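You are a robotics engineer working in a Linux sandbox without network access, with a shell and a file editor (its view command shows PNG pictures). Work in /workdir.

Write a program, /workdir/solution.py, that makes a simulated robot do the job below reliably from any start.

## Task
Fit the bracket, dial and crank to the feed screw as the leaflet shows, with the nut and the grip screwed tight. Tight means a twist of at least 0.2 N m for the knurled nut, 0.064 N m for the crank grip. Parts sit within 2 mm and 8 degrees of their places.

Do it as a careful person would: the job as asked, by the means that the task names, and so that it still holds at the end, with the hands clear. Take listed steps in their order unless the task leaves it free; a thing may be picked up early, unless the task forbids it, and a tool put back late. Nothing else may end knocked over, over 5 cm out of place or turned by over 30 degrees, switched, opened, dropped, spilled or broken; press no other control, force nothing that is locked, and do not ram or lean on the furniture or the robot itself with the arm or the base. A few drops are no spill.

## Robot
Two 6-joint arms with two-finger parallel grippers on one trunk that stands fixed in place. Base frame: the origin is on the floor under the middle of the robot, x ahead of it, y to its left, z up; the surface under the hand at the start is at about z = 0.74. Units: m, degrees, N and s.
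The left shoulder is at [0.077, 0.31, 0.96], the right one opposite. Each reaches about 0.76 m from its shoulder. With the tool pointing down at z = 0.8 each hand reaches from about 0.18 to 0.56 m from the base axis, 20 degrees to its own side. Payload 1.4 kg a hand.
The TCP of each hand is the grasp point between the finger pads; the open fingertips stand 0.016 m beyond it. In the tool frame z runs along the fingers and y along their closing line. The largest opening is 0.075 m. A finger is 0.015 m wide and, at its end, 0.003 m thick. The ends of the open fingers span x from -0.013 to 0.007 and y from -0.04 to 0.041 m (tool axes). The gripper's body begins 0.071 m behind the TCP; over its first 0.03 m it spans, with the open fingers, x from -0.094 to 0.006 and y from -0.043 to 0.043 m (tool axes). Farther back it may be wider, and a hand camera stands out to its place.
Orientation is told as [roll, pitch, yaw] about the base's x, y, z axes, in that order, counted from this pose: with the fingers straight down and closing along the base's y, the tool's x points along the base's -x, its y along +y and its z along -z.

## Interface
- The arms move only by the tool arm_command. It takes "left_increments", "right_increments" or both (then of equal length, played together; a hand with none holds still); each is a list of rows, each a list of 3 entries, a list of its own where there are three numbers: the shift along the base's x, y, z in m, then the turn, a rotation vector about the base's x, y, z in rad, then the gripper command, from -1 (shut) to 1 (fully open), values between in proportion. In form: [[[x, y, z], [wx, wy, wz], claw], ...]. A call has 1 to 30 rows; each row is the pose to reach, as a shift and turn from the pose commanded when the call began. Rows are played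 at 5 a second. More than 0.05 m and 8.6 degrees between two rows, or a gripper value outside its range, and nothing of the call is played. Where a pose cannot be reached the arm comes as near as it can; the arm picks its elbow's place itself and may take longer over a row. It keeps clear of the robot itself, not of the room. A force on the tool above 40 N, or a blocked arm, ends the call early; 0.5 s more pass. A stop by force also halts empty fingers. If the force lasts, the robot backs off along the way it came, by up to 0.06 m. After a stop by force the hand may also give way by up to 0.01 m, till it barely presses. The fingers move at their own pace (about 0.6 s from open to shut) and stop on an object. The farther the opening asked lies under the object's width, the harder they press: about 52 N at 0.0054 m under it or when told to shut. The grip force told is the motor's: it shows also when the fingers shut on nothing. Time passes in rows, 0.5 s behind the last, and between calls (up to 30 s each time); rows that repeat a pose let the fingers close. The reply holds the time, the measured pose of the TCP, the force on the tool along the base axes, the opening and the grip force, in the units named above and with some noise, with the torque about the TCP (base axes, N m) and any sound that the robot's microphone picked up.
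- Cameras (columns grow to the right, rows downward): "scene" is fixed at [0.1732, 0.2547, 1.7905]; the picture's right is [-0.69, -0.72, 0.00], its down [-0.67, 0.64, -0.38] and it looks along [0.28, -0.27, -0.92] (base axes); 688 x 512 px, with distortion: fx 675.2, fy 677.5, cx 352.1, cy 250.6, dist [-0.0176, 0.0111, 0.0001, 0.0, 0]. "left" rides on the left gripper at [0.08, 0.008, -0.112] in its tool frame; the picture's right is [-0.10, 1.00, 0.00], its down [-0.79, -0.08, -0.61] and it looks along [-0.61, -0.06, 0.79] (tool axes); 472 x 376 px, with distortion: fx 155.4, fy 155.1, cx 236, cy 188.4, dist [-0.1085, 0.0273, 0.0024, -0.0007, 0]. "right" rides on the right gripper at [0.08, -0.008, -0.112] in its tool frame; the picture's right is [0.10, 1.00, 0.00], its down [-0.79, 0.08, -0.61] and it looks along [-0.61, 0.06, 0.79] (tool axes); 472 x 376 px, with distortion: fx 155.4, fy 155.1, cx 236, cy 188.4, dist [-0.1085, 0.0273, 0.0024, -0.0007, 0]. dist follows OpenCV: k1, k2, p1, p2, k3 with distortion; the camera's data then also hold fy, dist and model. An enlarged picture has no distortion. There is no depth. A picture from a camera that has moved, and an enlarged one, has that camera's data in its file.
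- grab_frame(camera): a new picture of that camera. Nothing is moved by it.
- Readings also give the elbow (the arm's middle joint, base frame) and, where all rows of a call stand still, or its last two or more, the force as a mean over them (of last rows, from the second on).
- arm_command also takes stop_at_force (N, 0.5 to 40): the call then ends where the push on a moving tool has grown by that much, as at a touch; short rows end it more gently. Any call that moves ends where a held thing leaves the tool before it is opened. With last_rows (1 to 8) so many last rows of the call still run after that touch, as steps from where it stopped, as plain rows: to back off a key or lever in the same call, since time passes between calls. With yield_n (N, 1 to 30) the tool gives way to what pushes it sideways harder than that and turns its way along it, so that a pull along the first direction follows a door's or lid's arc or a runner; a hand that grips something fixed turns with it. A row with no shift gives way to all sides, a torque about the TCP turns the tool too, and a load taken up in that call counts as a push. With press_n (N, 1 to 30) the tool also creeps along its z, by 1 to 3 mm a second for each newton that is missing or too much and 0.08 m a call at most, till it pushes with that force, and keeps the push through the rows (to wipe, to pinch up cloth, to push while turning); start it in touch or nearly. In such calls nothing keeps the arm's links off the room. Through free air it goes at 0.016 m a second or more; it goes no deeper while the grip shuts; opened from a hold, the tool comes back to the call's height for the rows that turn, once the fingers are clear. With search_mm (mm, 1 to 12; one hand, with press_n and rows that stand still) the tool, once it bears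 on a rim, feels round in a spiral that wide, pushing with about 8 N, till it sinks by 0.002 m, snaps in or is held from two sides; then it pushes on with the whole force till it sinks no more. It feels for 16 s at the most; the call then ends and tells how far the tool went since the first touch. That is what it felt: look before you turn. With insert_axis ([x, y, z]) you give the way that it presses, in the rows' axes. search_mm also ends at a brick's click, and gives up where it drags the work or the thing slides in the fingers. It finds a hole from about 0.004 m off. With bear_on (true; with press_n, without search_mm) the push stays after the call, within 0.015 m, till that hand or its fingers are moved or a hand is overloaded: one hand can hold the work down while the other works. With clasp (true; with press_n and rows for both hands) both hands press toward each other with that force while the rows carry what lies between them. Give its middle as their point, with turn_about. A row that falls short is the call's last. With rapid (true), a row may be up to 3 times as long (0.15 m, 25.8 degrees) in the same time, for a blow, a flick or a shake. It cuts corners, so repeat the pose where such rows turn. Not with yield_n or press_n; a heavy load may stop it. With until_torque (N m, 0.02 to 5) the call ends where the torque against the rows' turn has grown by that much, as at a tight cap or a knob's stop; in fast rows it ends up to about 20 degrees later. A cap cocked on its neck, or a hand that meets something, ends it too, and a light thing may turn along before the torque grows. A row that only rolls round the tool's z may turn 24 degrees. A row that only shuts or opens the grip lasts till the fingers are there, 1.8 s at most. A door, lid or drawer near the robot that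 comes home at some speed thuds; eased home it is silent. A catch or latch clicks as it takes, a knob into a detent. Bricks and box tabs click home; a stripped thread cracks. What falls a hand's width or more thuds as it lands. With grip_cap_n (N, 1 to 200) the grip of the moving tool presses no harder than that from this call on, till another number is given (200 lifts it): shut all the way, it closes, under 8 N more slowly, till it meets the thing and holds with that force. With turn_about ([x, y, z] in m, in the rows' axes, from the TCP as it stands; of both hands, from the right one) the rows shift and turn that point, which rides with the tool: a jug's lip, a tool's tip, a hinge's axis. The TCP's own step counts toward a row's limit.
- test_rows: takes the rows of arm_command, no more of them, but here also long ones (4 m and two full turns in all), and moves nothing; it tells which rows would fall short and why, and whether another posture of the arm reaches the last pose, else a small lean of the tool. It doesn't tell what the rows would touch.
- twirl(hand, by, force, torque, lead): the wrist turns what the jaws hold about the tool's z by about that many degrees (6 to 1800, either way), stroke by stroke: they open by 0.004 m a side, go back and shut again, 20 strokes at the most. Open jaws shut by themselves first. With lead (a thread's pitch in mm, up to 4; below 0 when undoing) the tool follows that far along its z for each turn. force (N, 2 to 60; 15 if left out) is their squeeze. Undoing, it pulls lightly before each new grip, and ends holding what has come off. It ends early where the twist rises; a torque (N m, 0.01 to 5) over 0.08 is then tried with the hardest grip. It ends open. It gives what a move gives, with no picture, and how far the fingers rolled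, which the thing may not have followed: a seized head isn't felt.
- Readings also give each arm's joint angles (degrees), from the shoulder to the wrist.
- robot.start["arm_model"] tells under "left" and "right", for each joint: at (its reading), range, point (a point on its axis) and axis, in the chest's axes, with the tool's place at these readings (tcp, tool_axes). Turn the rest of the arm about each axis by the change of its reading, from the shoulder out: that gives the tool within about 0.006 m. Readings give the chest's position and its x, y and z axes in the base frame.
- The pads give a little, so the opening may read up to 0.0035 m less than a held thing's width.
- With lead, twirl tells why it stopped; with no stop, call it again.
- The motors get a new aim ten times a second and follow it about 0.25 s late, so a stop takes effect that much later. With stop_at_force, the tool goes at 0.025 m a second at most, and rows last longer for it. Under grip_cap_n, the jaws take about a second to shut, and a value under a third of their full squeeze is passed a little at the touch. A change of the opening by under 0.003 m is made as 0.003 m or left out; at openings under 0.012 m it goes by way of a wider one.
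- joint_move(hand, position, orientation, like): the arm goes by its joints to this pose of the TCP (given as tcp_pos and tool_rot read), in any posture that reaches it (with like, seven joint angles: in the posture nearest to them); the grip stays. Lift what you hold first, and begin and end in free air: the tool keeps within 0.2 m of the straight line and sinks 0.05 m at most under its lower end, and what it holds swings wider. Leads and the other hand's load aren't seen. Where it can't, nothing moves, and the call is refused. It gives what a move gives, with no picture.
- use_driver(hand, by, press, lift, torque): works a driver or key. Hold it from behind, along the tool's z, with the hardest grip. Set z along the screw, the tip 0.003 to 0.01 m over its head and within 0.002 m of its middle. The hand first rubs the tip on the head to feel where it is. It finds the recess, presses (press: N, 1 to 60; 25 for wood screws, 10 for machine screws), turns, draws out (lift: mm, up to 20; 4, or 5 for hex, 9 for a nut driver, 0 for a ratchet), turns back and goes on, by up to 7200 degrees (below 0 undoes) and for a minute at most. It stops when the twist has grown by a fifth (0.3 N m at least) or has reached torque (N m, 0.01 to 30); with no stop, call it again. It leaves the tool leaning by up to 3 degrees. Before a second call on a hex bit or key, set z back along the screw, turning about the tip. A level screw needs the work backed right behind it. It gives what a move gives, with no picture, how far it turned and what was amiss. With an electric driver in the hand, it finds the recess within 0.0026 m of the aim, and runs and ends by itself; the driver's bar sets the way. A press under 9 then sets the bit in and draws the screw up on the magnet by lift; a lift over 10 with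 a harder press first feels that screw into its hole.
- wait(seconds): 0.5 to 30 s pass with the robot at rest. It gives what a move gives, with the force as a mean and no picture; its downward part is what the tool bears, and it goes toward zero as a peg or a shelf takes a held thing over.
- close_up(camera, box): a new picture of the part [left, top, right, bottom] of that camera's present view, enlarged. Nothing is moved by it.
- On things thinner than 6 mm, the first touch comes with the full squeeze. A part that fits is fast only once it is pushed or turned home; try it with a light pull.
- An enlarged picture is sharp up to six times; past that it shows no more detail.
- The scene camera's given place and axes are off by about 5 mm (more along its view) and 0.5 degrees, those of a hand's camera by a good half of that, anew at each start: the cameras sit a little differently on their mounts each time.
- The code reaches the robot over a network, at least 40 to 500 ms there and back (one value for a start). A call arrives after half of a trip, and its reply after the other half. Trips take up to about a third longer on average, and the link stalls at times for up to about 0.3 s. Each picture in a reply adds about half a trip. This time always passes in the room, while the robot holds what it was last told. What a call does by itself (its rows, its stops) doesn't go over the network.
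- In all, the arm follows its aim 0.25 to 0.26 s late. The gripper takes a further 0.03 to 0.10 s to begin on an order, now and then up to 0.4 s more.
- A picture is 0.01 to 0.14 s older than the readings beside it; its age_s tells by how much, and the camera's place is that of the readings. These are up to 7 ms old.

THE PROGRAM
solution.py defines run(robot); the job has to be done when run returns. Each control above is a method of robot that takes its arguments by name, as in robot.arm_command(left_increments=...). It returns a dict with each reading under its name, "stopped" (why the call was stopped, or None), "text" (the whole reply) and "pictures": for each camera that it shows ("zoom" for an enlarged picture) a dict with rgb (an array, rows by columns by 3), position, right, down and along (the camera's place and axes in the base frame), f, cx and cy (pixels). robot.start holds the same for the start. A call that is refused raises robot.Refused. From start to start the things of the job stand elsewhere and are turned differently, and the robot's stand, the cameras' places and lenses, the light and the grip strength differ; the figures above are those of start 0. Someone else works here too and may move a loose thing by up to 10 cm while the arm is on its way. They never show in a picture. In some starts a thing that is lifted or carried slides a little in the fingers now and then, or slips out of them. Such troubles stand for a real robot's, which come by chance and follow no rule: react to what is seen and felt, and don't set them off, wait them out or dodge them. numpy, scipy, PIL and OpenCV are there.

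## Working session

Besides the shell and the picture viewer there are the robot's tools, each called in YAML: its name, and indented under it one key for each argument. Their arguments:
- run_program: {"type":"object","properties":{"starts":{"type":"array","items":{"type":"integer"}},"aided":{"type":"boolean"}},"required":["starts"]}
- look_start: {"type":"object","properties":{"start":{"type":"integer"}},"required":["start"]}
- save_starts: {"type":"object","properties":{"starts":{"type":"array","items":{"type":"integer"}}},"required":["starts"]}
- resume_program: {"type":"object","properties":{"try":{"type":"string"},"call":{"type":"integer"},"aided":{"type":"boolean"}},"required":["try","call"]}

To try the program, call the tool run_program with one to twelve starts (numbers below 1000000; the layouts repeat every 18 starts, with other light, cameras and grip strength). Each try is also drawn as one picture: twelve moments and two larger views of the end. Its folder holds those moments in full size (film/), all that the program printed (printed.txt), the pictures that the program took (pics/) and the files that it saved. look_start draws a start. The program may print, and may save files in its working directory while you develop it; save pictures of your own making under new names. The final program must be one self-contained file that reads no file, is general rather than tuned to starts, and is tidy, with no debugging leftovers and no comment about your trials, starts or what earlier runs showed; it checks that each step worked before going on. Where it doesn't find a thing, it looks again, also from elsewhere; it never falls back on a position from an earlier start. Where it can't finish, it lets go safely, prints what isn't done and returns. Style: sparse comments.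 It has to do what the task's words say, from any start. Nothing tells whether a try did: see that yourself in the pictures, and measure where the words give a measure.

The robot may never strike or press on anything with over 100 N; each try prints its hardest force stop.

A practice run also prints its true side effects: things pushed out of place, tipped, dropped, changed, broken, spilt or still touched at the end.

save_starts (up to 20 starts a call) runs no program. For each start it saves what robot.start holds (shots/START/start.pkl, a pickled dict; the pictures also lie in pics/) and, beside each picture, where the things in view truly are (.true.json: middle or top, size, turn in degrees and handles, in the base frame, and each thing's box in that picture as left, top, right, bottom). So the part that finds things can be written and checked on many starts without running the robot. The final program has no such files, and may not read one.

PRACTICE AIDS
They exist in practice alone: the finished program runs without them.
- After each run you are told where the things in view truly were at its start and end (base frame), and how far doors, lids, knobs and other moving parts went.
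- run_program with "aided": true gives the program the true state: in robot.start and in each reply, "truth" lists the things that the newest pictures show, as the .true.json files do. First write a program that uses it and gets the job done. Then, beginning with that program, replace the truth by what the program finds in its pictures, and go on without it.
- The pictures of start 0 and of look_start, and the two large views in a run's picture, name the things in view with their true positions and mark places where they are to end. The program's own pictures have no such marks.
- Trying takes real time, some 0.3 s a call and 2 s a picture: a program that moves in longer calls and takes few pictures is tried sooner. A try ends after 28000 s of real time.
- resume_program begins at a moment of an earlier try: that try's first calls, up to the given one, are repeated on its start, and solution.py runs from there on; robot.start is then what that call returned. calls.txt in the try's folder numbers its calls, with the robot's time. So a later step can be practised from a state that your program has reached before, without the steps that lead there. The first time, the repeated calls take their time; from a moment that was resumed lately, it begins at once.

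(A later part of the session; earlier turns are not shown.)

```bash
cd /workdir && for s in 113 109 118; do echo == $s; grep -v "  sight\|first, seat\|look\|glide" runs/044_start$s/notes.txt | grep -B6 -A3 "STOPPED.*left the tool" | grep -v "CHECKP\|TEXT" | cut -c1-110; done; grep -l "left the tool" runs/*/notes.txt
```

```text
== 113
18s moved [0.1 0.2 -0.1 0.0 0.0 0.0]
19s held 0.935 [0.3 -0.7 -0.7 0.1 -0.0 -0.0] at [-107.8 287.0 -0.7] 0.153 #97
19s width 49.7 23.5
19s held 0.958 [0.1 0.0 0.2 -0.0 -0.0 0.0] at [-113.8 288.7 28.7] 1.481 #98
19s grasp miss [0.1 0.0 1.0 -0.0 -0.3 0.6]
19s travel left [579.3 13.3 976.2] [26.9 23.3 23.3]
19s STOPPED 276 stopped in row 8 (left hand): the held thing left the tool; the commanded pose is now the meas
19s TROUBLE Trouble the left arm was stopped on its way: stopped in row 8 (left hand): the held thing left the
19s    TRUE graduated dial [-92.0 296.0 9.0] foot/top [0.0 18.0] tilt 0 yaw 34.0
--
25s PLAN crank  right 3.905 pitch 45.0 89.3 28.9
25s travel left [290.0 430.0 1030.0] [19.4 19.4 140.7]
25s travel right [582.8 -166.2 832.1] [104.7 19.1 19.1]
26s measure crank 0 (0.612 0.753) [-0.4 -152.8 7.0] 0.009 -90.8 #135
26s moved [-2.7 -4.0 2.5 -0.6 2.0 -0.1]
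26s width 21.6 23.1
26s STOPPED 395 stopped in row 7 (right hand): the held thing left the tool; the commanded pose is now the mea
26s TROUBLE Lost the crank has left the fingers
26s    TRUE crank arm [1.0 -163.0 13.0] foot/top [7.0 19.0] tilt 0 yaw -100.0
== 109
26s PLAN crank  right 11.2 pitch 45.0 90.2 90.1
26s travel left [290.0 430.0 1030.0] [18.2 18.2 140.7]
26s travel right [481.7 -61.2 852.4] [105.8 31.4 31.4]
26s measure crank 0 (0.752 0.900) [-0.3 -152.5 7.0] 0.017 -89.7 #137
26s moved [-2.0 -2.3 2.5 -0.0 2.7 0.1]
26s width 21.9 22.3
26s STOPPED 375 stopped in row 7 (right hand): the held thing left the tool; the commanded pose is now the mea
26s TROUBLE Lost the crank has left the fingers
26s    TRUE crank arm [-4.0 -162.0 13.0] foot/top [7.0 19.0] tilt 0 yaw -97.0
--
36s moved [-0.4 -3.1 0.0 -0.0 0.0 0.3]
36s held 0.838 [-0.5 0.3 -0.8 -0.3 0.0 -0.0] at [-4.3 -153.5 6.3] 0.236 #179
36s width 21.7 22.3
36s held 0.901 [0.8 1.3 -0.0 -0.1 0.0 -0.0] at [-7.4 -153.0 35.7] 1.037 #180
36s grasp miss [-0.8 -0.3 0.8 0.8 -0.3 -0.5]
36s travel right [480.2 87.9 969.0] [38.2 17.5 17.5]
36s STOPPED 483 stopped in row 9 (right hand): the held thing left the tool; the commanded pose is now the mea
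36s TROUBLE Lost the crank has left the fingers
36s    TRUE crank arm [-73.0 -175.0 6.0] foot/top [0.0 12.0] tilt 180 yaw -97.0
== 118
24s    TRUE dial hub [2.0 -2.0 209.0] foot/top [193.0 225.0] tilt 7 yaw -49.0
24s TROUBLE Trouble the hub has shifted too far in the fingers
24s    TRUE dial hub [2.0 -2.0 209.0] foot/top [193.0 225.0] tilt 7 yaw -49.0
24s travel right [290.0 -430.0 1030.0] [126.6 126.6 140.7]
24s travel left [439.4 -119.0 804.6] [23.5 17.0 17.0]
24s STOPPED 347 stopped in row 7 (left hand): the held thing left the tool; the commanded pose is now the meas
24s TROUBLE Lost the hub has left the fingers
24s    TRUE dial hub [-142.0 -22.0 15.0] foot/top [-13.0 43.0] tilt 110 yaw 174.0
--
26s moved [-0.7 2.1 0.0 1.1 0.2 1.6]
26s held 0.932 [0.2 -0.4 1.0 -0.0 -0.0 -0.0] at [-147.4 -24.2 19.6] 110.5 #137
26s width 21.6 24.4
27s held 0.888 [-0.7 1.2 0.8 0.4 0.3 0.0] at [-145.2 -23.4 49.4] 110.8 #138
27s grasp miss [0.1 0.1 -1.1 0.2 0.6 0.0]
27s travel right [572.2 -88.9 973.6] [36.2 17.8 20.3]
27s STOPPED 398 stopped in row 6 (right hand): the held thing left the tool; the commanded pose is now the mea
27s TROUBLE Lost the hub has left the fingers
27s    TRUE dial hub [-215.0 -16.0 -2.0] foot/top [-15.0 11.0] tilt 0 yaw 127.0
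runs/031_start33/notes.txt
runs/031_start37/notes.txt
runs/032_start37/notes.txt
runs/034_start37/notes.txt
runs/034_start41/notes.txt
runs/034_start46/notes.txt
runs/044_start109/notes.txt
runs/044_start113/notes.txt
runs/044_start118/notes.txt
```

```bash
cd /workdir && awk '/STOPPED 483/,0' runs/044_start109/notes.txt | grep -v "  sight\|first, seat\|look\|glide\|travel" | grep -v "piece\|YAWS\| dry\|TRUE knurled\|held 0" | cut -c1-120 | head -60
```

```text
36s STOPPED 483 stopped in row 9 (right hand): the held thing left the tool; the commanded pose is now the measured one
36s TEXT 483 heard: thud
36s TROUBLE Lost the crank has left the fingers
36s    TRUE crank arm [-73.0 -175.0 6.0] foot/top [0.0 12.0] tilt 180 yaw -97.0
36s CHECKPOINT p6_3 call 483 t 701.9
38s measure crank 0 (0.714) [-71.3 -162.1 -0.0] 0.003 -97.1 #182
38s spot crank 0.444 0.714 0.887 0.003
38s PLAN crank  left 13.2 pitch 45.0 -97.1 -89.9
38s measure crank 0 (0.874) [-71.3 -161.1 -0.1] 0.014 -96.2 #184
38s moved [0.0 1.0 -0.0 0.0 -0.0 0.9]
38s width 21.5 22.8
38s grasp miss [0.3 -0.0 -0.3 0.7 1.5 0.6]
38s watch 100 1.487 0.984 0.331
39s    TRUE crank arm [3.0 -9.0 205.0] foot/top [199.0 211.0] tilt 180 yaw -89.0
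39s    TRUE crank arm [0.0 -13.0 193.0] foot/top [187.0 200.0] tilt 179 yaw -89.0
39s    TRUE crank arm [0.0 -13.0 179.0] foot/top [172.0 185.0] tilt 179 yaw -89.0
40s    TRUE crank arm [0.0 -13.0 159.0] foot/top [153.0 165.0] tilt 180 yaw -89.0
40s inspect crank 0.863 [-0.1 0.4 0.5 1.1 1.7 -88.8] #197 #198
40s    TRUE crank arm [0.0 -13.0 158.0] foot/top [151.0 166.0] tilt 178 yaw -89.0
40s CHECKPOINT p7_0 call 536 t 785.2
40s PLAN black washer  left 11.6 pitch 45.0 -50.0 -39.9
40s measure black washer 0 (0.373 0.539 0.903) [-114.5 -175.0 7.0] 0.017 0.000 #200
40s moved [0.3 0.6 0.0 -0.0 -0.0 -0.0]
41s width 21.0 20.4
41s grasp miss [0.4 -0.1 -0.9 0.5 0.7 0.8]
41s watch 125 1.532 0.940 0.272
41s    TRUE black washer [2.0 0.0 201.0] foot/top [199.0 203.0] tilt 1 yaw -78.0
41s    TRUE black washer [-1.0 1.0 189.0] foot/top [187.0 191.0] tilt 0 yaw -78.0
43s    TRUE black washer [2.0 -1.0 190.0] foot/top [187.0 192.0] tilt 2 yaw -78.0
45s    TRUE black washer [-5.0 6.0 190.0] foot/top [187.0 193.0] tilt 3 yaw -78.0
46s    TRUE black washer [-3.0 4.0 179.0] foot/top [165.0 192.0] tilt 53 yaw -96.0
46s    TRUE black washer [-1.0 3.0 178.0] foot/top [163.0 193.0] tilt 67 yaw -108.0
46s BLOCKED False 0.165 5.598
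48s    TRUE black washer [-6.0 7.0 187.0] foot/top [172.0 201.0] tilt 63 yaw -104.0
48s TROUBLE Trouble the black washer can't be made out over its place
48s    TRUE black washer [-6.0 7.0 187.0] foot/top [172.0 201.0] tilt 63 yaw -104.0
48s CHECKPOINT p7_1 call 612 t 891.1
50s measure black washer 0 (0.865) [-74.5 103.8 -0.0] 0.010 0.000 #221
50s    TRUE black washer [-75.0 104.0 2.0] foot/top [0.0 4.0] tilt 0 yaw -54.0
51s PLAN black washer  left 6.073 pitch 45.0 -10.000 -39.9
51s measure black washer 0 (0.842) [-75.5 104.4 -0.0] 0.004 0.000 #223
51s moved [-1.1 0.6 -0.0 0.0 0.0 0.0]
51s width 20.8 21.6
51s grasp miss [1.3 -0.1 -0.7 0.9 1.2 1.0]
51s watch 125 1.535 0.942 0.272
52s    TRUE black washer [5.0 3.0 200.0] foot/top [197.0 202.0] tilt 0 yaw -82.0
52s    TRUE black washer [0.0 0.0 190.0] foot/top [188.0 192.0] tilt 1 yaw -83.0
52s    TRUE black washer [0.0 0.0 174.0] foot/top [171.0 176.0] tilt 1 yaw -83.0
53s    TRUE black washer [0.0 0.0 168.0] foot/top [165.0 170.0] tilt 1 yaw -83.0
53s inspect black washer 0.803 [-0.3 -0.5 0.8 2.9 -0.1 -28.5] #237 #238
53s    TRUE black washer [0.0 0.0 167.0] foot/top [164.0 170.0] tilt 4 yaw -83.0
53s CHECKPOINT p8_0 call 669 t 974.9
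53s PLAN nut  left 9.763 pitch 45.0 -70.0 0.093
54s measure nut 0 (0.720) [-212.3 -166.4 -15.0] 0.018 -0.000 #240
54s moved [-0.9 3.5 -0.0 0.0 -0.0 0.0]
54s width 24.8 21.6
54s grasp miss [-0.4 0.2 1.0 0.6 -3.4 0.8]
54s watch 101 1.499 0.996 0.331
56s start thread 70.0 M [70.0 -120.0 100.0] [-6.8 0.5 -2.2]
57s inspect nut 0.791 [-0.1 -0.6 4.5 0.2 -0.4 1.4] #253
```

```bash
cd /workdir && awk '/CHECKPOINT p9_1/,/CHECKPOINT p9_2/' runs/044_start109/notes.txt | grep "piece\|TRUE crank grip" | awk '{ if ($2=="piece") printf "%s ", $5; else print $0 }' | sed 's/[0-9]*s    TRUE crank grip//; s/tilt//' | cut -c1-100 | head -40
```

```text
-0.040 0.037 -0.004 -0.084  [-5.0 -44.0 183.0] foot/top [154.0 212.0]  0 yaw 109.0
0.015 0.005 0.007 -0.030  [-5.0 -44.0 183.0] foot/top [154.0 212.0]  0 yaw -32.0
0.031 -0.013 0.010 -0.029  [-5.0 -44.0 183.0] foot/top [154.0 212.0]  0 yaw -174.0
0.045 0.000 -0.001 -0.016  [-4.0 -45.0 183.0] foot/top [154.0 212.0]  0 yaw 46.0
0.029 -0.008 0.006 -0.068  [-4.0 -45.0 183.0] foot/top [154.0 212.0]  0 yaw -93.0
0.002 -0.005 -0.039 -0.027  [-4.0 -45.0 183.0] foot/top [154.0 212.0]  0 yaw 127.0
0.024 0.017 -0.013 -0.019  [-3.0 -45.0 183.0] foot/top [154.0 212.0]  0 yaw -13.0
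0.021 -0.026 0.007 -0.014  [-3.0 -45.0 183.0] foot/top [154.0 212.0]  0 yaw -152.0
-0.016 0.006 0.002 -0.011  [-2.0 -45.0 183.0] foot/top [154.0 212.0]  0 yaw 67.0
-0.010 0.008 -0.004 -0.032  [-2.0 -45.0 183.0] foot/top [154.0 212.0]  0 yaw -72.0
0.012 0.023 -0.013 0.007  [-2.0 -45.0 183.0] foot/top [154.0 212.0]  0 yaw 148.0
-0.007 -0.008 -0.015 -0.047  [-2.0 -45.0 183.0] foot/top [154.0 212.0]  0 yaw 8.000
0.003 -0.012 0.001 -0.016  [-2.0 -45.0 183.0] foot/top [154.0 212.0]  0 yaw -133.0
0.016 -0.002 0.034 -0.029  [-2.0 -45.0 183.0] foot/top [154.0 212.0]  0 yaw 87.0
0.033 -0.003 -0.002 -0.021  [-1.0 -45.0 183.0] foot/top [154.0 212.0]  0 yaw -52.0
0.003 0.008 0.002 -0.033  [-1.0 -45.0 183.0] foot/top [154.0 212.0]  0 yaw 168.0
-0.039 0.007 -0.020 0.046  [-1.0 -45.0 183.0] foot/top [154.0 212.0]  0 yaw 27.0
0.024 0.009 0.030 -0.012  [-1.0 -45.0 183.0] foot/top [154.0 212.0]  0 yaw -113.0
0.035 0.017 0.008 -0.025  [-1.0 -45.0 183.0] foot/top [154.0 212.0]  0 yaw 108.0
-0.026 -0.002 0.017 -0.011  [-1.0 -45.0 183.0] foot/top [154.0 212.0]  0 yaw -32.0
-0.020 -0.008 0.001 -0.004  [-1.0 -45.0 183.0] foot/top [154.0 212.0]  0 yaw -172.0
0.023 0.024 0.017 -0.006  [0.0 -45.0 183.0] foot/top [154.0 212.0]  0 yaw 47.0
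-0.009 -0.050 -0.005 -0.036  [0.0 -45.0 183.0] foot/top [154.0 212.0]  0 yaw -93.0
0.013 0.023 0.011 0.017  [0.0 -45.0 183.0] foot/top [154.0 212.0]  0 yaw 128.0
0.002 0.014 -0.037 -0.023  [0.0 -45.0 183.0] foot/top [154.0 212.0]  0 yaw -13.0
0.010 0.034 0.006 -0.052  [1.0 -45.0 183.0] foot/top [154.0 212.0]  0 yaw -153.0
0.032 -0.006 -0.012 0.006  [1.0 -45.0 183.0] foot/top [154.0 212.0]  0 yaw 67.0
0.013 0.037 -0.009 -0.021  [1.0 -45.0 183.0] foot/top [154.0 212.0]  0 yaw -71.0
0.020 -0.010 -0.023 0.006  [1.0 -45.0 183.0] foot/top [154.0 212.0]  0 yaw 149.0
-0.019 -0.006 0.003 -0.056  [1.0 -45.0 183.0] foot/top [154.0 212.0]  0 yaw 9.000
0.017 -0.005 0.021 -0.008  [1.0 -46.0 183.0] foot/top [154.0 212.0]  0 yaw -131.0
0.039 -0.027 0.015 0.000  [1.0 -45.0 183.0] foot/top [154.0 212.0]  0 yaw 89.0
0.015 0.028 0.007 -0.002  [2.0 -46.0 183.0] foot/top [154.0 212.0]  0 yaw -51.0
0.012 -0.008 0.023 0.012  [2.0 -45.0 183.0] foot/top [154.0 212.0]  0 yaw 168.0
0.042 -0.028 -0.010 -0.004  [2.0 -45.0 183.0] foot/top [154.0 212.0]  0 yaw 29.0
-0.009 0.017 0.004 0.000  [2.0 -45.0 183.0] foot/top [154.0 212.0]  0 yaw -112.0
 [2.0 -45.0 183.0] foot/top [154.0 212.0]  0 yaw -112.0
 [2.0 -45.0 183.0] foot/top [154.0 212.0]  1 yaw -113.0
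```

```bash
cd /workdir && wc -l src/*.py devnote.py && cat build.sh && ls runs | tail -8
```

```text
   440 src/a_geom.py
    80 src/b_kin.py
   143 src/c_parts.py
   213 src/d_arm.py
    76 src/e_scan.py
   354 src/f_bench.py
   158 src/g_plan.py
   477 src/h_work.py
    90 src/i_job.py
   107 devnote.py
  2138 total
cat src/[a-z]_*.py devnote.py > lib0.py
[ -n "$1" ] && cat lib0.py $1 > solution.py
true
044_start117
044_start118
045_start113
045_start118
046_start113
046_start118
047_start113
047_start118
```

```bash
cd /workdir && cat src/a_geom.py src/c_parts.py
```

```text
from dataclasses import dataclass
from functools import cached_property, lru_cache
from itertools import product

import cv2
import numpy as np
from scipy.linalg import block_diag
from scipy.spatial import ConvexHull, cKDTree
from scipy.spatial.distance import cdist
from scipy.spatial.transform import Rotation

MM = 1e-3
UP = np.array([0.0, 0.0, 1.0])
TOOL_DOWN = np.diag([-1.0, 1.0, -1.0])
STRAIGHT_ELBOW = 14


def rot(vec):
    return Rotation.from_rotvec(vec).as_matrix()


def rotvec(R):
    return Rotation.from_matrix(R).as_rotvec()


def rot_z(deg):
    return rot(UP * np.radians(deg))


def unit(v):
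    return v / np.maximum(np.linalg.norm(v, axis=-1, keepdims=True), 1e-12)


def square(M):
    u, _, vt = np.linalg.svd(M)
    return u @ vt


def norm(v):
    return float(np.linalg.norm(v))


def wrap(deg, period=360.0):
    return (deg + period / 2) % period - period / 2


def frame(p=(0, 0, 0), R=None):
    T = np.eye(4)
    T[:3, 3] = p
    if R is not None:
        T[:3, :3] = R
    return T


def inv(T):
    return frame(-T[:3, :3].T @ T[:3, 3], T[:3, :3].T)


def apply(T, P):
    return np.asarray(P, float) @ T[:3, :3].T + T[:3, 3]


def nudge(T, d, pivot=None):
    """T shifted by d[:3] and turned by d[3:] about pivot, all in base axes."""
    pivot = T[:3, 3] if pivot is None else pivot
    R = rot(d[3:])
    return frame(pivot + R @ (T[:3, 3] - pivot) + d[:3], R @ T[:3, :3])


def raised(T, height):
    return frame(T[:3, 3] + UP * height, T[:3, :3])


def gap(A, B):
    """The nudge that takes B to A."""
    return np.r_[A[:3, 3] - B[:3, 3], rotvec(A[:3, :3] @ B[:3, :3].T)]


def yaw_of(T):
    return np.degrees(np.arctan2(T[1, 0] - T[0, 1], T[0, 0] + T[1, 1]))


def bearing(v):
    return np.degrees(np.arctan2(v[1], v[0]))


def heading_of(tool):
    return wrap(bearing(tool[:3, 1]) - 90)


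def tilt_of(T):
    return np.degrees(np.arccos(np.clip(T[2, 2], -1, 1)))


def hand_axes(yaw, pitch):
    """Fingers leaning `pitch` degrees from straight down toward the heading `yaw`."""
    return rot_z(yaw) @ rot([0, -np.radians(pitch), 0]) @ TOOL_DOWN


class Shape:
    """A solid as sampled edges, round outlines and convex blocks. Given in mm, kept in m."""

    def __init__(self, step=1.5):
        self.step = step
        self.edges = np.zeros((0, 4, 3))    # point, tangent and the normals of both faces
        self.sharp = np.zeros(0, bool)
        self.cones = np.zeros((0, 6))       # axis x and y, radius, height, normal's r and z
        self.blocks = []

    def _add(self, P, T, N1, N2, sharp):
        rows = np.stack(np.broadcast_arrays(P * MM, T, N1, N2), 1)
        self.edges = np.concatenate([self.edges, rows])
        self.sharp = np.r_[self.sharp, np.full(len(rows), sharp)]

    def line(self, a, b, n1, n2, sharp=True):
        a, b = np.array(a, float), np.array(b, float)
        n = max(1, round(norm(b - a) / self.step))
        s = (np.arange(n)[:, None] + 0.5) / n
        self._add(a + s * (b - a), unit(b - a), np.array(n1, float), np.array(n2, float), sharp)
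        return self

    def block(self, points):
        points = np.asarray(points, float) * MM
        planes = np.unique(ConvexHull(points).equations.round(7), axis=0)
        mid = (points.max(0) + points.min(0)) / 2
        self.blocks.append((planes, mid, np.linalg.norm(points - mid, axis=1).max()))
        return self

    def lathe(self, profile, at=(0, 0), hidden=(), solid=True):
        """profile: (r, z) going out along the bottom, up the outside and in along the top."""
        prof = np.array(profile, float)
        d = unit(np.diff(prof, axis=0))
        normals = np.c_[d[:, 1], -d[:, 0]]
        for i in range(1, len(prof) - 1):
            r, z = prof[i]
            if i in hidden:
                continue
            n = max(12, round(2 * np.pi * r / self.step))
            a = (np.arange(n) + 0.5) * 2 * np.pi / n
            out = np.c_[np.cos(a), np.sin(a), 0 * a]
            n1, n2 = (out * m[0] + UP * m[1] for m in normals[i - 1:i + 1])
            self._add(out * r + [*at, z], np.cross(UP, out), n1, n2, normals[i - 1] @ normals[i] < 0.9)
        ring = np.arange(16) * np.pi / 8
        for a, b, m in zip(prof[:-1], prof[1:], normals):
            if m[0] > 0.5:
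                n = max(1, round(norm(b - a) / self.step))
                rz = a + (np.arange(n)[:, None] + 0.5) / n * (b - a)
                rows = np.c_[np.tile(at, (n, 1)) * MM, rz * MM, np.tile(m, (n, 1))]
                self.cones = np.concatenate([self.cones, rows])
                if solid and b[1] - a[1] > 1.2:
                    self.block([(at[0] + r * np.cos(t), at[1] + r * np.sin(t), z) for r, z in (a, b) for t in ring])
        return self

    def prism(self, outline, z0, z1, hole=False, foot=True):
        """outline: counter-clockwise. A hole gives its upper rim alone."""
        pts = np.array(outline, float)
        d = unit(np.roll(pts, -1, 0) - pts)
        side = np.c_[d[:, 1], -d[:, 0], np.zeros(len(d))] * (-1 if hole else 1)
        for i, (a, b) in enumerate(zip(pts, np.roll(pts, -1, 0))):
            self.line([*a, z1], [*b, z1], side[i], UP)
            if not hole:
                self.line([*a, z0], [*a, z1], side[i - 1], side[i], side[i - 1] @ side[i] < 0.5)
                if foot:
                    self.line([*a, z0], [*b, z0], side[i], -UP)
        return self if hole else self.block([(*p, z) for p in pts for z in (z0, z1)])

    def box(self, x0, x1, y0, y1, z0, z1, **kw):
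        return self.prism([(x0, y0), (x1, y0), (x1, y1), (x0, y1)], z0, z1, **kw)

    def contour(self, eye):
        """Points and tangents of the edges that face the eye."""
        P, T, N1, N2 = self.edges.transpose(1, 0, 2)
        f1, f2 = (((eye - P) * N).sum(1) > 0 for N in (N1, N2))
        keep = (f1 != f2) | (f1 & self.sharp)
        P, T = [P[keep]], [T[keep]]
        x, y, r, z, nr, nz = self.cones.T
        c = (nr * r + nz * (z - eye[2])) / (nr * np.hypot(eye[0] - x, eye[1] - y) + 1e-9)
        ok = np.abs(c) < 1
        for s in (1, -1):
            a = np.arctan2(eye[1] - y, eye[0] - x) + s * np.arccos(np.clip(c, -1, 1))
            P.append(np.c_[x + r * np.cos(a), y + r * np.sin(a), z][ok])
            T.append(np.c_[-nz * np.cos(a), -nz * np.sin(a), nr][ok])
        return np.concatenate(P), np.concatenate(T)

    def hides(self, eye, P, slack=0.25 * MM):
        """Which points lie behind this solid, seen from the eye."""
        out = np.zeros(len(P), bool)
        ray = P - eye
        way = unit(ray)
        for planes, mid, radius in self.blocks:
            near = np.flatnonzero(~out & (np.linalg.norm(np.cross(way, mid - eye), axis=1) < radius))
            if not len(near):
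                continue
            start = planes[:, :3] @ eye + planes[:, 3] + slack
            rate = ray[near] @ planes[:, :3].T
            t = -start / np.where(np.abs(rate) < 1e-12, 1e-12, rate)
            enter = np.where(rate < 0, t, 0).max(1)
            leave = np.where(rate >= 0, t, 1).min(1)
            out[near] = enter < np.minimum(leave, 1)
        return out


class Group:
    """Several placed shapes that are looked for as one."""

    def __init__(self, bodies):
        self.bodies = bodies

    def contour(self, eye):
        found = [(T, *shape.contour(apply(inv(T), eye))) for shape, T in self.bodies]
        return [np.concatenate(a) for a in zip(*((apply(T, P), tangent @ T[:3, :3].T) for T, P, tangent in found))]

    def hides(self, eye, P):
        return np.any([shape.hides(apply(inv(T), eye), apply(inv(T), P)) for shape, T in self.bodies], 0)


def edge_field(img, blur):
    """Edge direction as a doubled angle; its length saturates with the contrast."""
    img = np.sqrt(img + 20) * 22
    gx, gy = (cv2.Sobel(img, cv2.CV_32F, *d) / 8 for d in ((1, 0), (0, 1)))
    xx, yy, xy = (gx * gx).sum(2), (gy * gy).sum(2), (gx * gy).sum(2)
    return cv2.GaussianBlur(np.dstack([xx - yy, 2 * xy]) / (xx + yy + 50)[..., None], (0, 0), blur)


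def stencil(uv, n):
    """Edge points drawn for matching against an edge field, and the pixel of its corner."""
    corner = np.floor(uv.min(0)).astype(int)
    x, y = (uv - corner).astype(int).T
    out = np.zeros((y.max() + 1, x.max() + 1, 2), np.float32)
    np.add.at(out, (y, x), np.c_[n[:, 0] ** 2 - n[:, 1] ** 2, 2 * n[:, 0] * n[:, 1]] / len(uv))
    return out, corner


def correlate(field, mask, corner, low, high):
    """The match of a stencil for all shifts from low to high (x, y)."""
    (x0, y0), (x1, y1) = corner + low, corner + high + mask.shape[1::-1]
    crop = cv2.warpAffine(field, np.float32([[1, 0, -x0], [0, 1, -y0]]), (int(x1 - x0), int(y1 - y0)),
                          flags=cv2.INTER_NEAREST)
    return cv2.matchTemplate(crop, mask, cv2.TM_CCORR)


class View:
    """A picture with the pose T (right, down, along) of its camera."""

    def __init__(self, pic):
        self.rgb = np.asarray(pic["rgb"])
        self.img = cv2.GaussianBlur(self.rgb.astype(np.float32), (0, 0), 0.8)
        self.read = frame(pic["position"], square(np.c_[pic["right"], pic["down"], pic["along"]]))
        self.T = self.read.copy()
        self.f = np.array([pic["f"], pic.get("fy", pic["f"])])
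        self.c = np.array([pic["cx"], pic["cy"]])
        self.dist = np.array(pic.get("dist", np.zeros(5)), float)
        self.size = np.array(self.rgb.shape[1::-1])
        self.covers = []

    @cached_property
    def field(self):
        return edge_field(self.img, 1.2)

    @property
    def eye(self):
        return self.T[:3, 3]

    def project(self, P):
        C = (np.asarray(P, float) - self.eye) @ self.T[:3, :3]
        depth = np.maximum(C[..., 2], 1e-3)
        x, y = C[..., 0] / depth, C[..., 1] / depth
        k1, k2, p1, p2, k3 = self.dist
        r2 = x * x + y * y
        g = 1 + r2 * (k1 + r2 * (k2 + r2 * k3))
        xy = np.stack([x * g + 2 * p1 * x * y + p2 * (r2 + 2 * x * x),
                       y * g + p1 * (r2 + 2 * y * y) + 2 * p2 * x * y], -1)
        return np.clip(xy * self.f + self.c, -1e5, 1e5)

    def inside(self, uv, margin=3):
        return ((uv > margin) & (uv < self.size - 1 - margin)).all(-1)

    def sample(self, uv):
        uv = np.asarray(uv, np.float32) - 0.5
        flat = uv.reshape(-1, 2)
        pad = -len(flat) % 512
        grid = np.r_[flat, np.zeros((pad, 2), np.float32)].reshape(-1, 512, 2)
        got = cv2.remap(self.img, grid, None, cv2.INTER_LINEAR, borderMode=cv2.BORDER_REPLICATE)
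        return got.reshape(-1, 3)[:len(flat)].reshape(*uv.shape[:-1], 3)

    def clear(self, P, bodies=()):
        """Which points are in the picture and hidden neither by the bodies nor by the hands."""
        ok = self.inside(self.project(P))
        for shape, T in [*bodies, *self.covers]:
            back = inv(T)
            idx = np.flatnonzero(ok)
            ok[idx] = ~shape.hides(apply(back, self.eye), apply(back, P[idx]))
        return ok

    def contour(self, shape, T, bodies=()):
        P, tangent = shape.contour(apply(inv(T), self.eye))
        P, tangent = apply(T, P), tangent @ T[:3, :3].T
        ok = self.clear(P, [(shape, T), *(b for b in bodies if b[0] is not shape or b[1] is not T)])
        return P[ok], tangent[ok]

    def normals(self, P, tangent):
        uv = self.project(P)
        t = unit(self.project(P + tangent * 1e-4) - uv)
        return uv, np.c_[-t[:, 1], t[:, 0]]

    def slopes(self, uv, n, reach, along=1.0):
        """Edge strength at whole steps from -reach to reach along the normals."""
        steps = np.arange(-reach - 1, reach + 2)[None, :, None]
        t = np.c_[n[:, 1], -n[:, 0]][:, None] * along
        line = uv[:, None] + steps * n[:, None]
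        prof = (self.sample(line - t) + self.sample(line) + self.sample(line + t)) / 3
        level = np.sqrt((prof[:, 2:] + prof[:, :-2]).mean(2) / 256 + 0.1)
        return np.linalg.norm(prof[:, 2:] - prof[:, :-2], axis=2) / (2 * level)

    def offsets(self, uv, n, sigma, along=1.0):
        """Distance along each normal to the likeliest edge, and how far to trust it."""
        reach = int(np.ceil(2.5 * sigma.max())) + 1
        g = self.slopes(uv, n, reach, along)
        steps = np.arange(-reach + 1, reach)
        a, b, c = g[:, :-2], g[:, 1:-1], g[:, 2:]
        place = steps + 0.5 * (a - c) / np.minimum(a - 2 * b + c, -1e-6)
        worth = np.where((b >= a) & (b > c), b * b / (b * b + 64) * np.exp(-0.5 * (place / sigma[:, None]) ** 2), 0)
        best = worth.argmax(1)
        rows = np.arange(len(uv))
        top = worth[rows, best]
        strength = b[rows, best]
        trust = np.where(top > 0, strength ** 2 / (strength ** 2 + 64), 0) * top / (worth.sum(1) + 1e-9)
        return np.where(top > 0, place[rows, best], 0), trust

    def jacobian(self, P, n, pivot):
        """Pixels along n for each unit of a nudge of the points about pivot."""
        uv = self.project(P)
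        G = np.stack([((self.project(P + e) - uv) * n).sum(1) / 1e-5 for e in np.eye(3) * 1e-5], 1)
        return np.c_[G, np.cross(P - pivot, G)]


def fit(views, bodies, pivot, spread, others=(), rounds=8, search=None, floor=1.0, worth=np.inf):
    """The rigid move that lays the bodies' edges on those of the pictures.

    spread: how far it may be off (shift in m, turn in rad, or a covariance); search: how far to look;
    worth: how many independent points a picture counts for at most.
    Returns the move, its covariance and the share of the contour that found an edge."""
    def cov(s):
        return np.array(s) if np.ndim(s) == 2 else np.diag(np.square(s) + 1e-14)
    stiff, wide = np.linalg.inv(cov(spread)), cov(spread if search is None else search)
    d, H, support = np.zeros(6), stiff, 0.0
    for k in range(rounds):
        move = nudge(np.eye(4), d, pivot)
        placed = [(shape, move @ T) for shape, T in bodies]
        if k % 3 == 0:
            seen = [[np.concatenate(a) for a in zip(*(v.contour(*b, [*placed, *others]) for b in placed))]
                    for v in views]
            since = inv(move)
        shrink = max(0.0, 1 - k / max(rounds - 3, 1)) ** 2
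        rows = []
        for v, (P, tangent) in zip(views, seen):
            if len(P) < 3:
                continue
            P, tangent = apply(move @ since, P), tangent @ (move @ since)[:3, :3].T
            uv, n = v.normals(P, tangent)
            J = v.jacobian(P, n, pivot + d[:3])
            sigma = np.minimum(np.sqrt(((J @ wide) * J).sum(1)) * shrink + floor, 25)
            rows.append((J, *v.offsets(uv, n, sigma), sigma, np.full(len(P), min(1, worth / len(P)))))
        if not rows:
            break
        J, off, trust, sigma, share = (np.concatenate(a) for a in zip(*rows))
        step = np.zeros(6)
        for scale in (1.0, 0.7, 0.5, 0.5):
            w = share * trust / (1 + ((off - J @ step) / (sigma * scale)) ** 2) ** 2 / sigma ** 2
            H = (J.T * w) @ J + stiff
            step = np.linalg.solve(H, (J.T * w) @ off - stiff @ d)
        near = np.maximum(floor, 0.3 * MM * np.linalg.norm(J[:, :3], axis=1))
        support = float(np.mean((np.abs(off - J @ step) < near) & (trust > 0.15)))
        d = np.r_[d[:3] + step[:3], rotvec(rot(step[3:]) @ rot(d[3:]))]
    return nudge(np.eye(4), d, pivot), np.linalg.inv(H), support


def locate(views, shape, guesses, reach, spread, others=(), hinge=None, least=0.3):
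    """Finds a shape up to `reach` from the best of the guesses. Returns its pose and support.

    hinge: a turn, as a rotation vector, that it may have made beyond the spread;
    least: the share of its contour that has to be in sight for full support."""
    best = -np.inf, guesses[0]
    for guess in guesses:
        rows, shifts, total = [], [], 0.0
        for v in views:
            P, tangent = v.contour(shape, guess, others)
            if len(P) < 12:
                continue
            mid = P.mean(0)
            r = int(min(reach * v.f[0] / norm(mid - v.eye), 150)) + 1
            score = correlate(v.field, *stencil(*v.normals(P, tangent)), -r, r)
            far = np.square(np.arange(-r, r + 1) / r)
            score *= 1 - 0.15 * (far[:, None] + far)
            total += score.max()
            shifts += list(np.array(np.unravel_index(score.argmax(), score.shape))[::-1] - r)
            rows += list(v.jacobian(np.array([mid, mid]), np.eye(2), mid)[:, :3])
        if rows and total > best[0]:
            A = np.array(rows) * spread[:3]
            shift = np.linalg.solve(A.T @ A + np.eye(3), A.T @ shifts) * spread[:3]
            best = total, nudge(guess, np.r_[shift, 0, 0, 0])
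    T = best[1]
    search = np.minimum(spread, [0.5 * MM] * 3 + [0.15] * 3)
    cov = np.diag(np.square(spread) + 1e-14)
    if hinge is not None:
        cov[3:, 3:] += np.outer(hinge, hinge)
        search[3:] = np.maximum(search[3:], np.minimum(np.abs(hinge), 0.15))
    move, _, support = fit(views, [(shape, T)], T[:3, 3], cov, others, 9, search, 1.3, 40)
    T = move @ T
    shown = max(len(v.contour(shape, T, others)[0]) / len(shape.contour(apply(inv(T), v.eye))[0]) for v in views)
    return T, support * min(1, shown / least)


def seek(view, bodies, pivot, cov, others=(), count=3):
    """A random search for moves, within cov, that bring the bodies near the picture's edges."""
    P, tangent = (np.concatenate(a) for a in zip(*(view.contour(*b, [*bodies, *others]) for b in bodies)))
    if len(P) < 20:
        return
    every = len(P) // 250 + 1
    P, tangent = P[::every], tangent[::every]
    uv, n = view.normals(P, tangent)
    J = np.stack([view.jacobian(P, np.tile(e, (len(P), 1)), pivot) for e in np.eye(2)], 1) @ np.linalg.cholesky(cov)
    wanted = np.c_[n[:, 0] ** 2 - n[:, 1] ** 2, 2 * n[:, 0] * n[:, 1]]
    size = np.sqrt(np.median((J ** 2).sum((1, 2))))
    fields = [cv2.GaussianBlur(view.field, (0, 0), size * k + 0.3) for k in (0.15, 0.08, 0.03)]
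    rng = np.random.default_rng(0)

    def score(samples, field):
        x, y = np.clip(uv[..., None] + J @ samples.T, 0, view.size[:, None] - 1).astype(int).transpose(1, 0, 2)
        return np.einsum("psk,pk->s", field[y, x], wanted) * np.exp(-0.01 * (samples ** 2).sum(1))

    first = rng.normal(size=(4000, 6)) * 1.2
    merit = score(first, fields[0])
    for _ in range(count):
        best = first[merit.argmax()]
        merit[np.linalg.norm(np.einsum("pik,sk->spi", J[::10], first - best), axis=2).mean(1) < 0.5 * size] = -np.inf
        for field, spread in zip([fields[0], fields[1], fields[1], fields[2]], (0.5, 0.35, 0.2, 0.1)):
            near = best + rng.normal(size=(300, 6)) * spread
            best = near[np.argsort(score(near, field))[-5:]].mean(0)
        yield nudge(np.eye(4), np.linalg.cholesky(cov) @ best, pivot)


def hull_of(*circles):
    a = np.arange(40) * np.pi / 20
    points = np.concatenate([np.c_[x + r * np.cos(a), r * np.sin(a)] for x, r in circles])
    return points[ConvexHull(points).vertices]


def washer(radius, height, bore, edge):
    return Shape().lathe([(bore, 0), (radius - edge, 0), (radius, edge), (radius, height - edge),
                          (radius - edge, height), (bore, height), (bore, 0)])


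def bracket():
    s = Shape(2).lathe([(0, 8), (22, 8), (22, 19.3), (21.3, 20), (13.7, 20), (13.7, 16)], solid=False)
    s.lathe([(14.7, 16), (6.35, 16), (6.35, 0)]).prism(hull_of((0, 23), (30.2, 8.9), (-30.2, 8.9)), 0, 8)
    for x in (30.2, -30.2):
        s.lathe([(4.4, 8), (3.4, 8), (3.4, 0)], at=(x, 0))
    return s.block([(*p, z) for p in hull_of((0, 22)) for z in (8, 16)])


def crank():
    s = Shape().prism(hull_of((-13.4, 12.3), (44, 9.05)), 0, 12).box(-4.6, 4.6, -4.6, 4.6, 0, 12, hole=True)
    return s.lathe([(4.5, 12), (3.5, 12), (3.5, 0)], at=(THROW / MM, 0))


def board():
    s = Shape(6).box(-175, 105, -360, 360, -15, 0, foot=False)
    s.step = 2
    s.box(-14, 14, -284, -256, 0, 14)
    for sy in (1, -1):
        s.box(-26.4, 26.4, *sorted((sy * 22.4, sy * 32.4)), 0, 22)
        for sx in (1, -1):
            s.box(*sorted((sx * 16.4, sx * 26.4)), *sorted((sy * 6, sy * 22.4)), 0, 22)
    return s


def screw():
    s = Shape(2).box(-16, 16, -22, 22, 0, 26)
    s.step = 1
    s.lathe([(0, 26), (7.8, 26), (7.8, 86), (13, 86), (13, 92), (6, 92), (6, 149.6), (4.2, 150.6)])
    s.box(-4.15, 4.15, -4.15, 4.15, 150.6, 163).step = 0.6
    return s.lathe([(0, 163), (3.8, 163), (3.8, 178.3), (3.05, 181), (0, 181)])


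@lru_cache(None)
def hand(opening):
    """What a hand hides, for an opening in mm."""
    s = Shape()
    for side in (1, -1):
        s.block([(x, side * (opening / 2 + y), z) for x, y, z in
                 [(8, -1, 16.5), (-6, -1, 16.5), (8, 3.5, 16.5), (-6, 3.5, 16.5),
                  (8, -1, -34), (-55, -1, -34), (8, 18, -34), (-55, 10, -34)]])
        s.block([(x, side * (opening / 2 + y), z) for x, y, z in
                 [(8, -1, -34), (-55, -1, -34), (8, 18, -34), (-55, 10, -34)]
                 + [(x, y, z) for x in (9, -96) for y in (-1, 28) for z in (-46, -62)]])
    s.block([(x, y, z) for x in (10, -97) for y in (-50, 50) for z in (-55, -88)])
    return s.block([(x, y, z) for x in (-13, -80) for y in (-34, 34) for z in (-88, -240)])


@lru_cache(None)
def fingertips(opening):
    """The fingers' outline as their own camera sees it."""
    s = Shape(1)
    for side in (1, -1):
        points = [(x, side * (opening / 2 + y), z) for x, y, z in
                  [(7, 13.45, -28), (7, 6.94, -12.41), (7, 2.29, 13.5), (7, 1.79, 14.4), (7, 1.15, 14.4), (5, 0, 16),
                   (-4.77, 0, 16), (-15.19, 0, 5), (-25.29, 0, -10), (-32.07, 0, -25)]]
            s.line(a, b, UP, -UP)
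    return s


@lru_cache(None)
def hand_balls(opening):
    """Balls (x, y, z, radius with some room) that fill a hand."""
    balls = [(-45, 0, z, 38) for z in (-100, -130, -165, -200)] + [(87, 0, -119, 21)]
    balls += [(x, 0, -118, 10) for x in (0, 20, 40, 60)]
    balls += [(x, y, -71, 18) for x in (-4, -30, -56, -82) for y in (-34, -11, 11, 34)]
    for side in (1, -1):
        balls += [(x, side * (opening / 2 + y), z, r) for x, y, z, r in
                  [(4.5, 2, 13.5, 2.5), (-3, 2, 13, 3), (3, 3, 4, 5), (-9, 2, 4, 5), (1, 5, -8, 8), (-17, 3, -8, 8),
                   (0, 8, -23, 10), (-28, 4, -23, 10), (-2, 15, -44, 14), (-40, 14, -44, 14), (-78, 14, -52, 16)]]
    return np.array(balls) * MM


@dataclass(frozen=True, eq=False)
class Kind:
    """A sort of part. Lengths in mm, from the middle of its foot."""
    name: str
    shape: Shape
    height: float
    width: float            # between the fingers
    hold: float             # how high the fingers' lowest corner goes
    bulk: tuple             # upright cylinders that hold it: x, radius, top
    face: tuple             # inner and outer radius of its top
    colour: tuple           # red and blue over green, and brightness: logs, against the board's
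    period: float = 0       # the turn after which it looks the same; 0 where it is round


@dataclass(frozen=True)
class Thread:
    lead: float
    tight: float            # the twist asked for, N m
    squeeze: float          # N


THROW = 44.3 * MM
BOARD, SCREW = board(), screw()
RACE = Kind("thrust race", washer(13, 9, 6.6, 0.5), 9, 26, 3, ((0, 13, 9),), (7, 12), (-0.08, 0.26, -0.07))
BRACKET = Kind("bracket", bracket(), 20, 44, 10, ((0, 23, 20), (27, 13, 8), (-27, 13, 8)), (15, 21), (-0.1, 0.13, 0.14), 180)
HUB = Kind("hub", Shape().lathe([(6.35, 0), (19, 0), (19, 3.1), (18.2, 3.9), (11, 3.9), (11, 25), (10, 26), (6.35, 26),
                                 (6.35, 0)]), 26, 22, 9, ((0, 19, 4), (0, 11, 26)), (7, 10), (0.08, -0.28, -0.45))
DIAL = Kind("dial", washer(25.1, 18, 11.6, 1), 18, 50.4, 4, ((0, 25.2, 18),), (13, 24), (-0.08, 0.26, -0.07))
FIBRE = Kind("fibre washer", washer(17.1, 4, 11.5, 0.65), 4, 34.2, -1, ((0, 17, 4),), (12, 16.5), (0.48, 0.05, -0.52))
CRANK = Kind("crank", crank(), 12, 22, -2.5, ((-13, 12.3, 12), (6, 12, 12), (25, 11, 12), (44, 9, 12)), (6, 11),
             (-0.06, 0.26, -0.11), 360)
WASHER = Kind("black washer", washer(11, 4, 4.3, 0.7), 4, 22, -1.5, ((0, 11, 4),), (5, 10), (-0.04, 0.17, -0.9))
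NUT = Kind("nut", Shape(1.2).lathe([(4.2, 0), (6.9, 0), (6.9, 3), (12.2, 3), (13.3, 4.5), (13.3, 13.5), (12.2, 15), (4.7, 15),
                                    (4.7, 0)], hidden=(2,)), 15, 26, 4, ((0, 13.3, 15),), (5.5, 12), (0.08, -0.33, -0.33))
GRIP = Kind("grip", Shape(1).lathe([(0, 0), (1.6, 0), (2.7, 1), (2.7, 10), (6.5, 10), (6.5, 14), (6, 14), (8.1, 20.7), (8.9, 38.2),
                                    (8.5, 51.7), (6, 56.7), (0, 58)], hidden=(2, 3, 6, 7, 8, 9)),
            58, 17.6, 24, ((0, 9, 58),), (0, 7), (-0.02, 0.11, -1.03))
KINDS = [RACE, BRACKET, HUB, DIAL, FIBRE, CRANK, WASHER, NUT, GRIP]
STEPS = [(RACE, 92), (BRACKET, 101), (RACE, 117), (HUB, 126), (DIAL, 130), (FIBRE, 148), (CRANK, 152), (WASHER, 164),
         (NUT, 168), (GRIP, 154)]
RACKED = {RACE, FIBRE, CRANK, WASHER, GRIP}
THREADS = {NUT: Thread(1.25 * MM, 0.2, 200), GRIP: Thread(1.0 * MM, 0.064, 25)}
# The tilts, other than upright, at which a part can lie.
RESTS = {NUT: (180, 90), GRIP: (88,), HUB: (110,), RACE: (90,), DIAL: (90,)}
BOARD_TOP = 0.755
FINGER_CORNER = np.array([6.3, 0, 15.4]) * MM
PAD = np.array([1, 0, 10]) * MM


def lowest(kind, pose):
    return apply(pose, kind.shape.edges[:, 0])[:, 2].min()


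def resting(kind, point, yaw, tilt):
    """A part on the floor at that point, its top tilted toward the heading yaw."""
    R = rot_z(yaw) @ rot([0, np.radians(tilt), 0])
    return frame(point - np.r_[R[:2, 2] * kind.height * MM / 2, lowest(kind, frame(R=R))], R)
```

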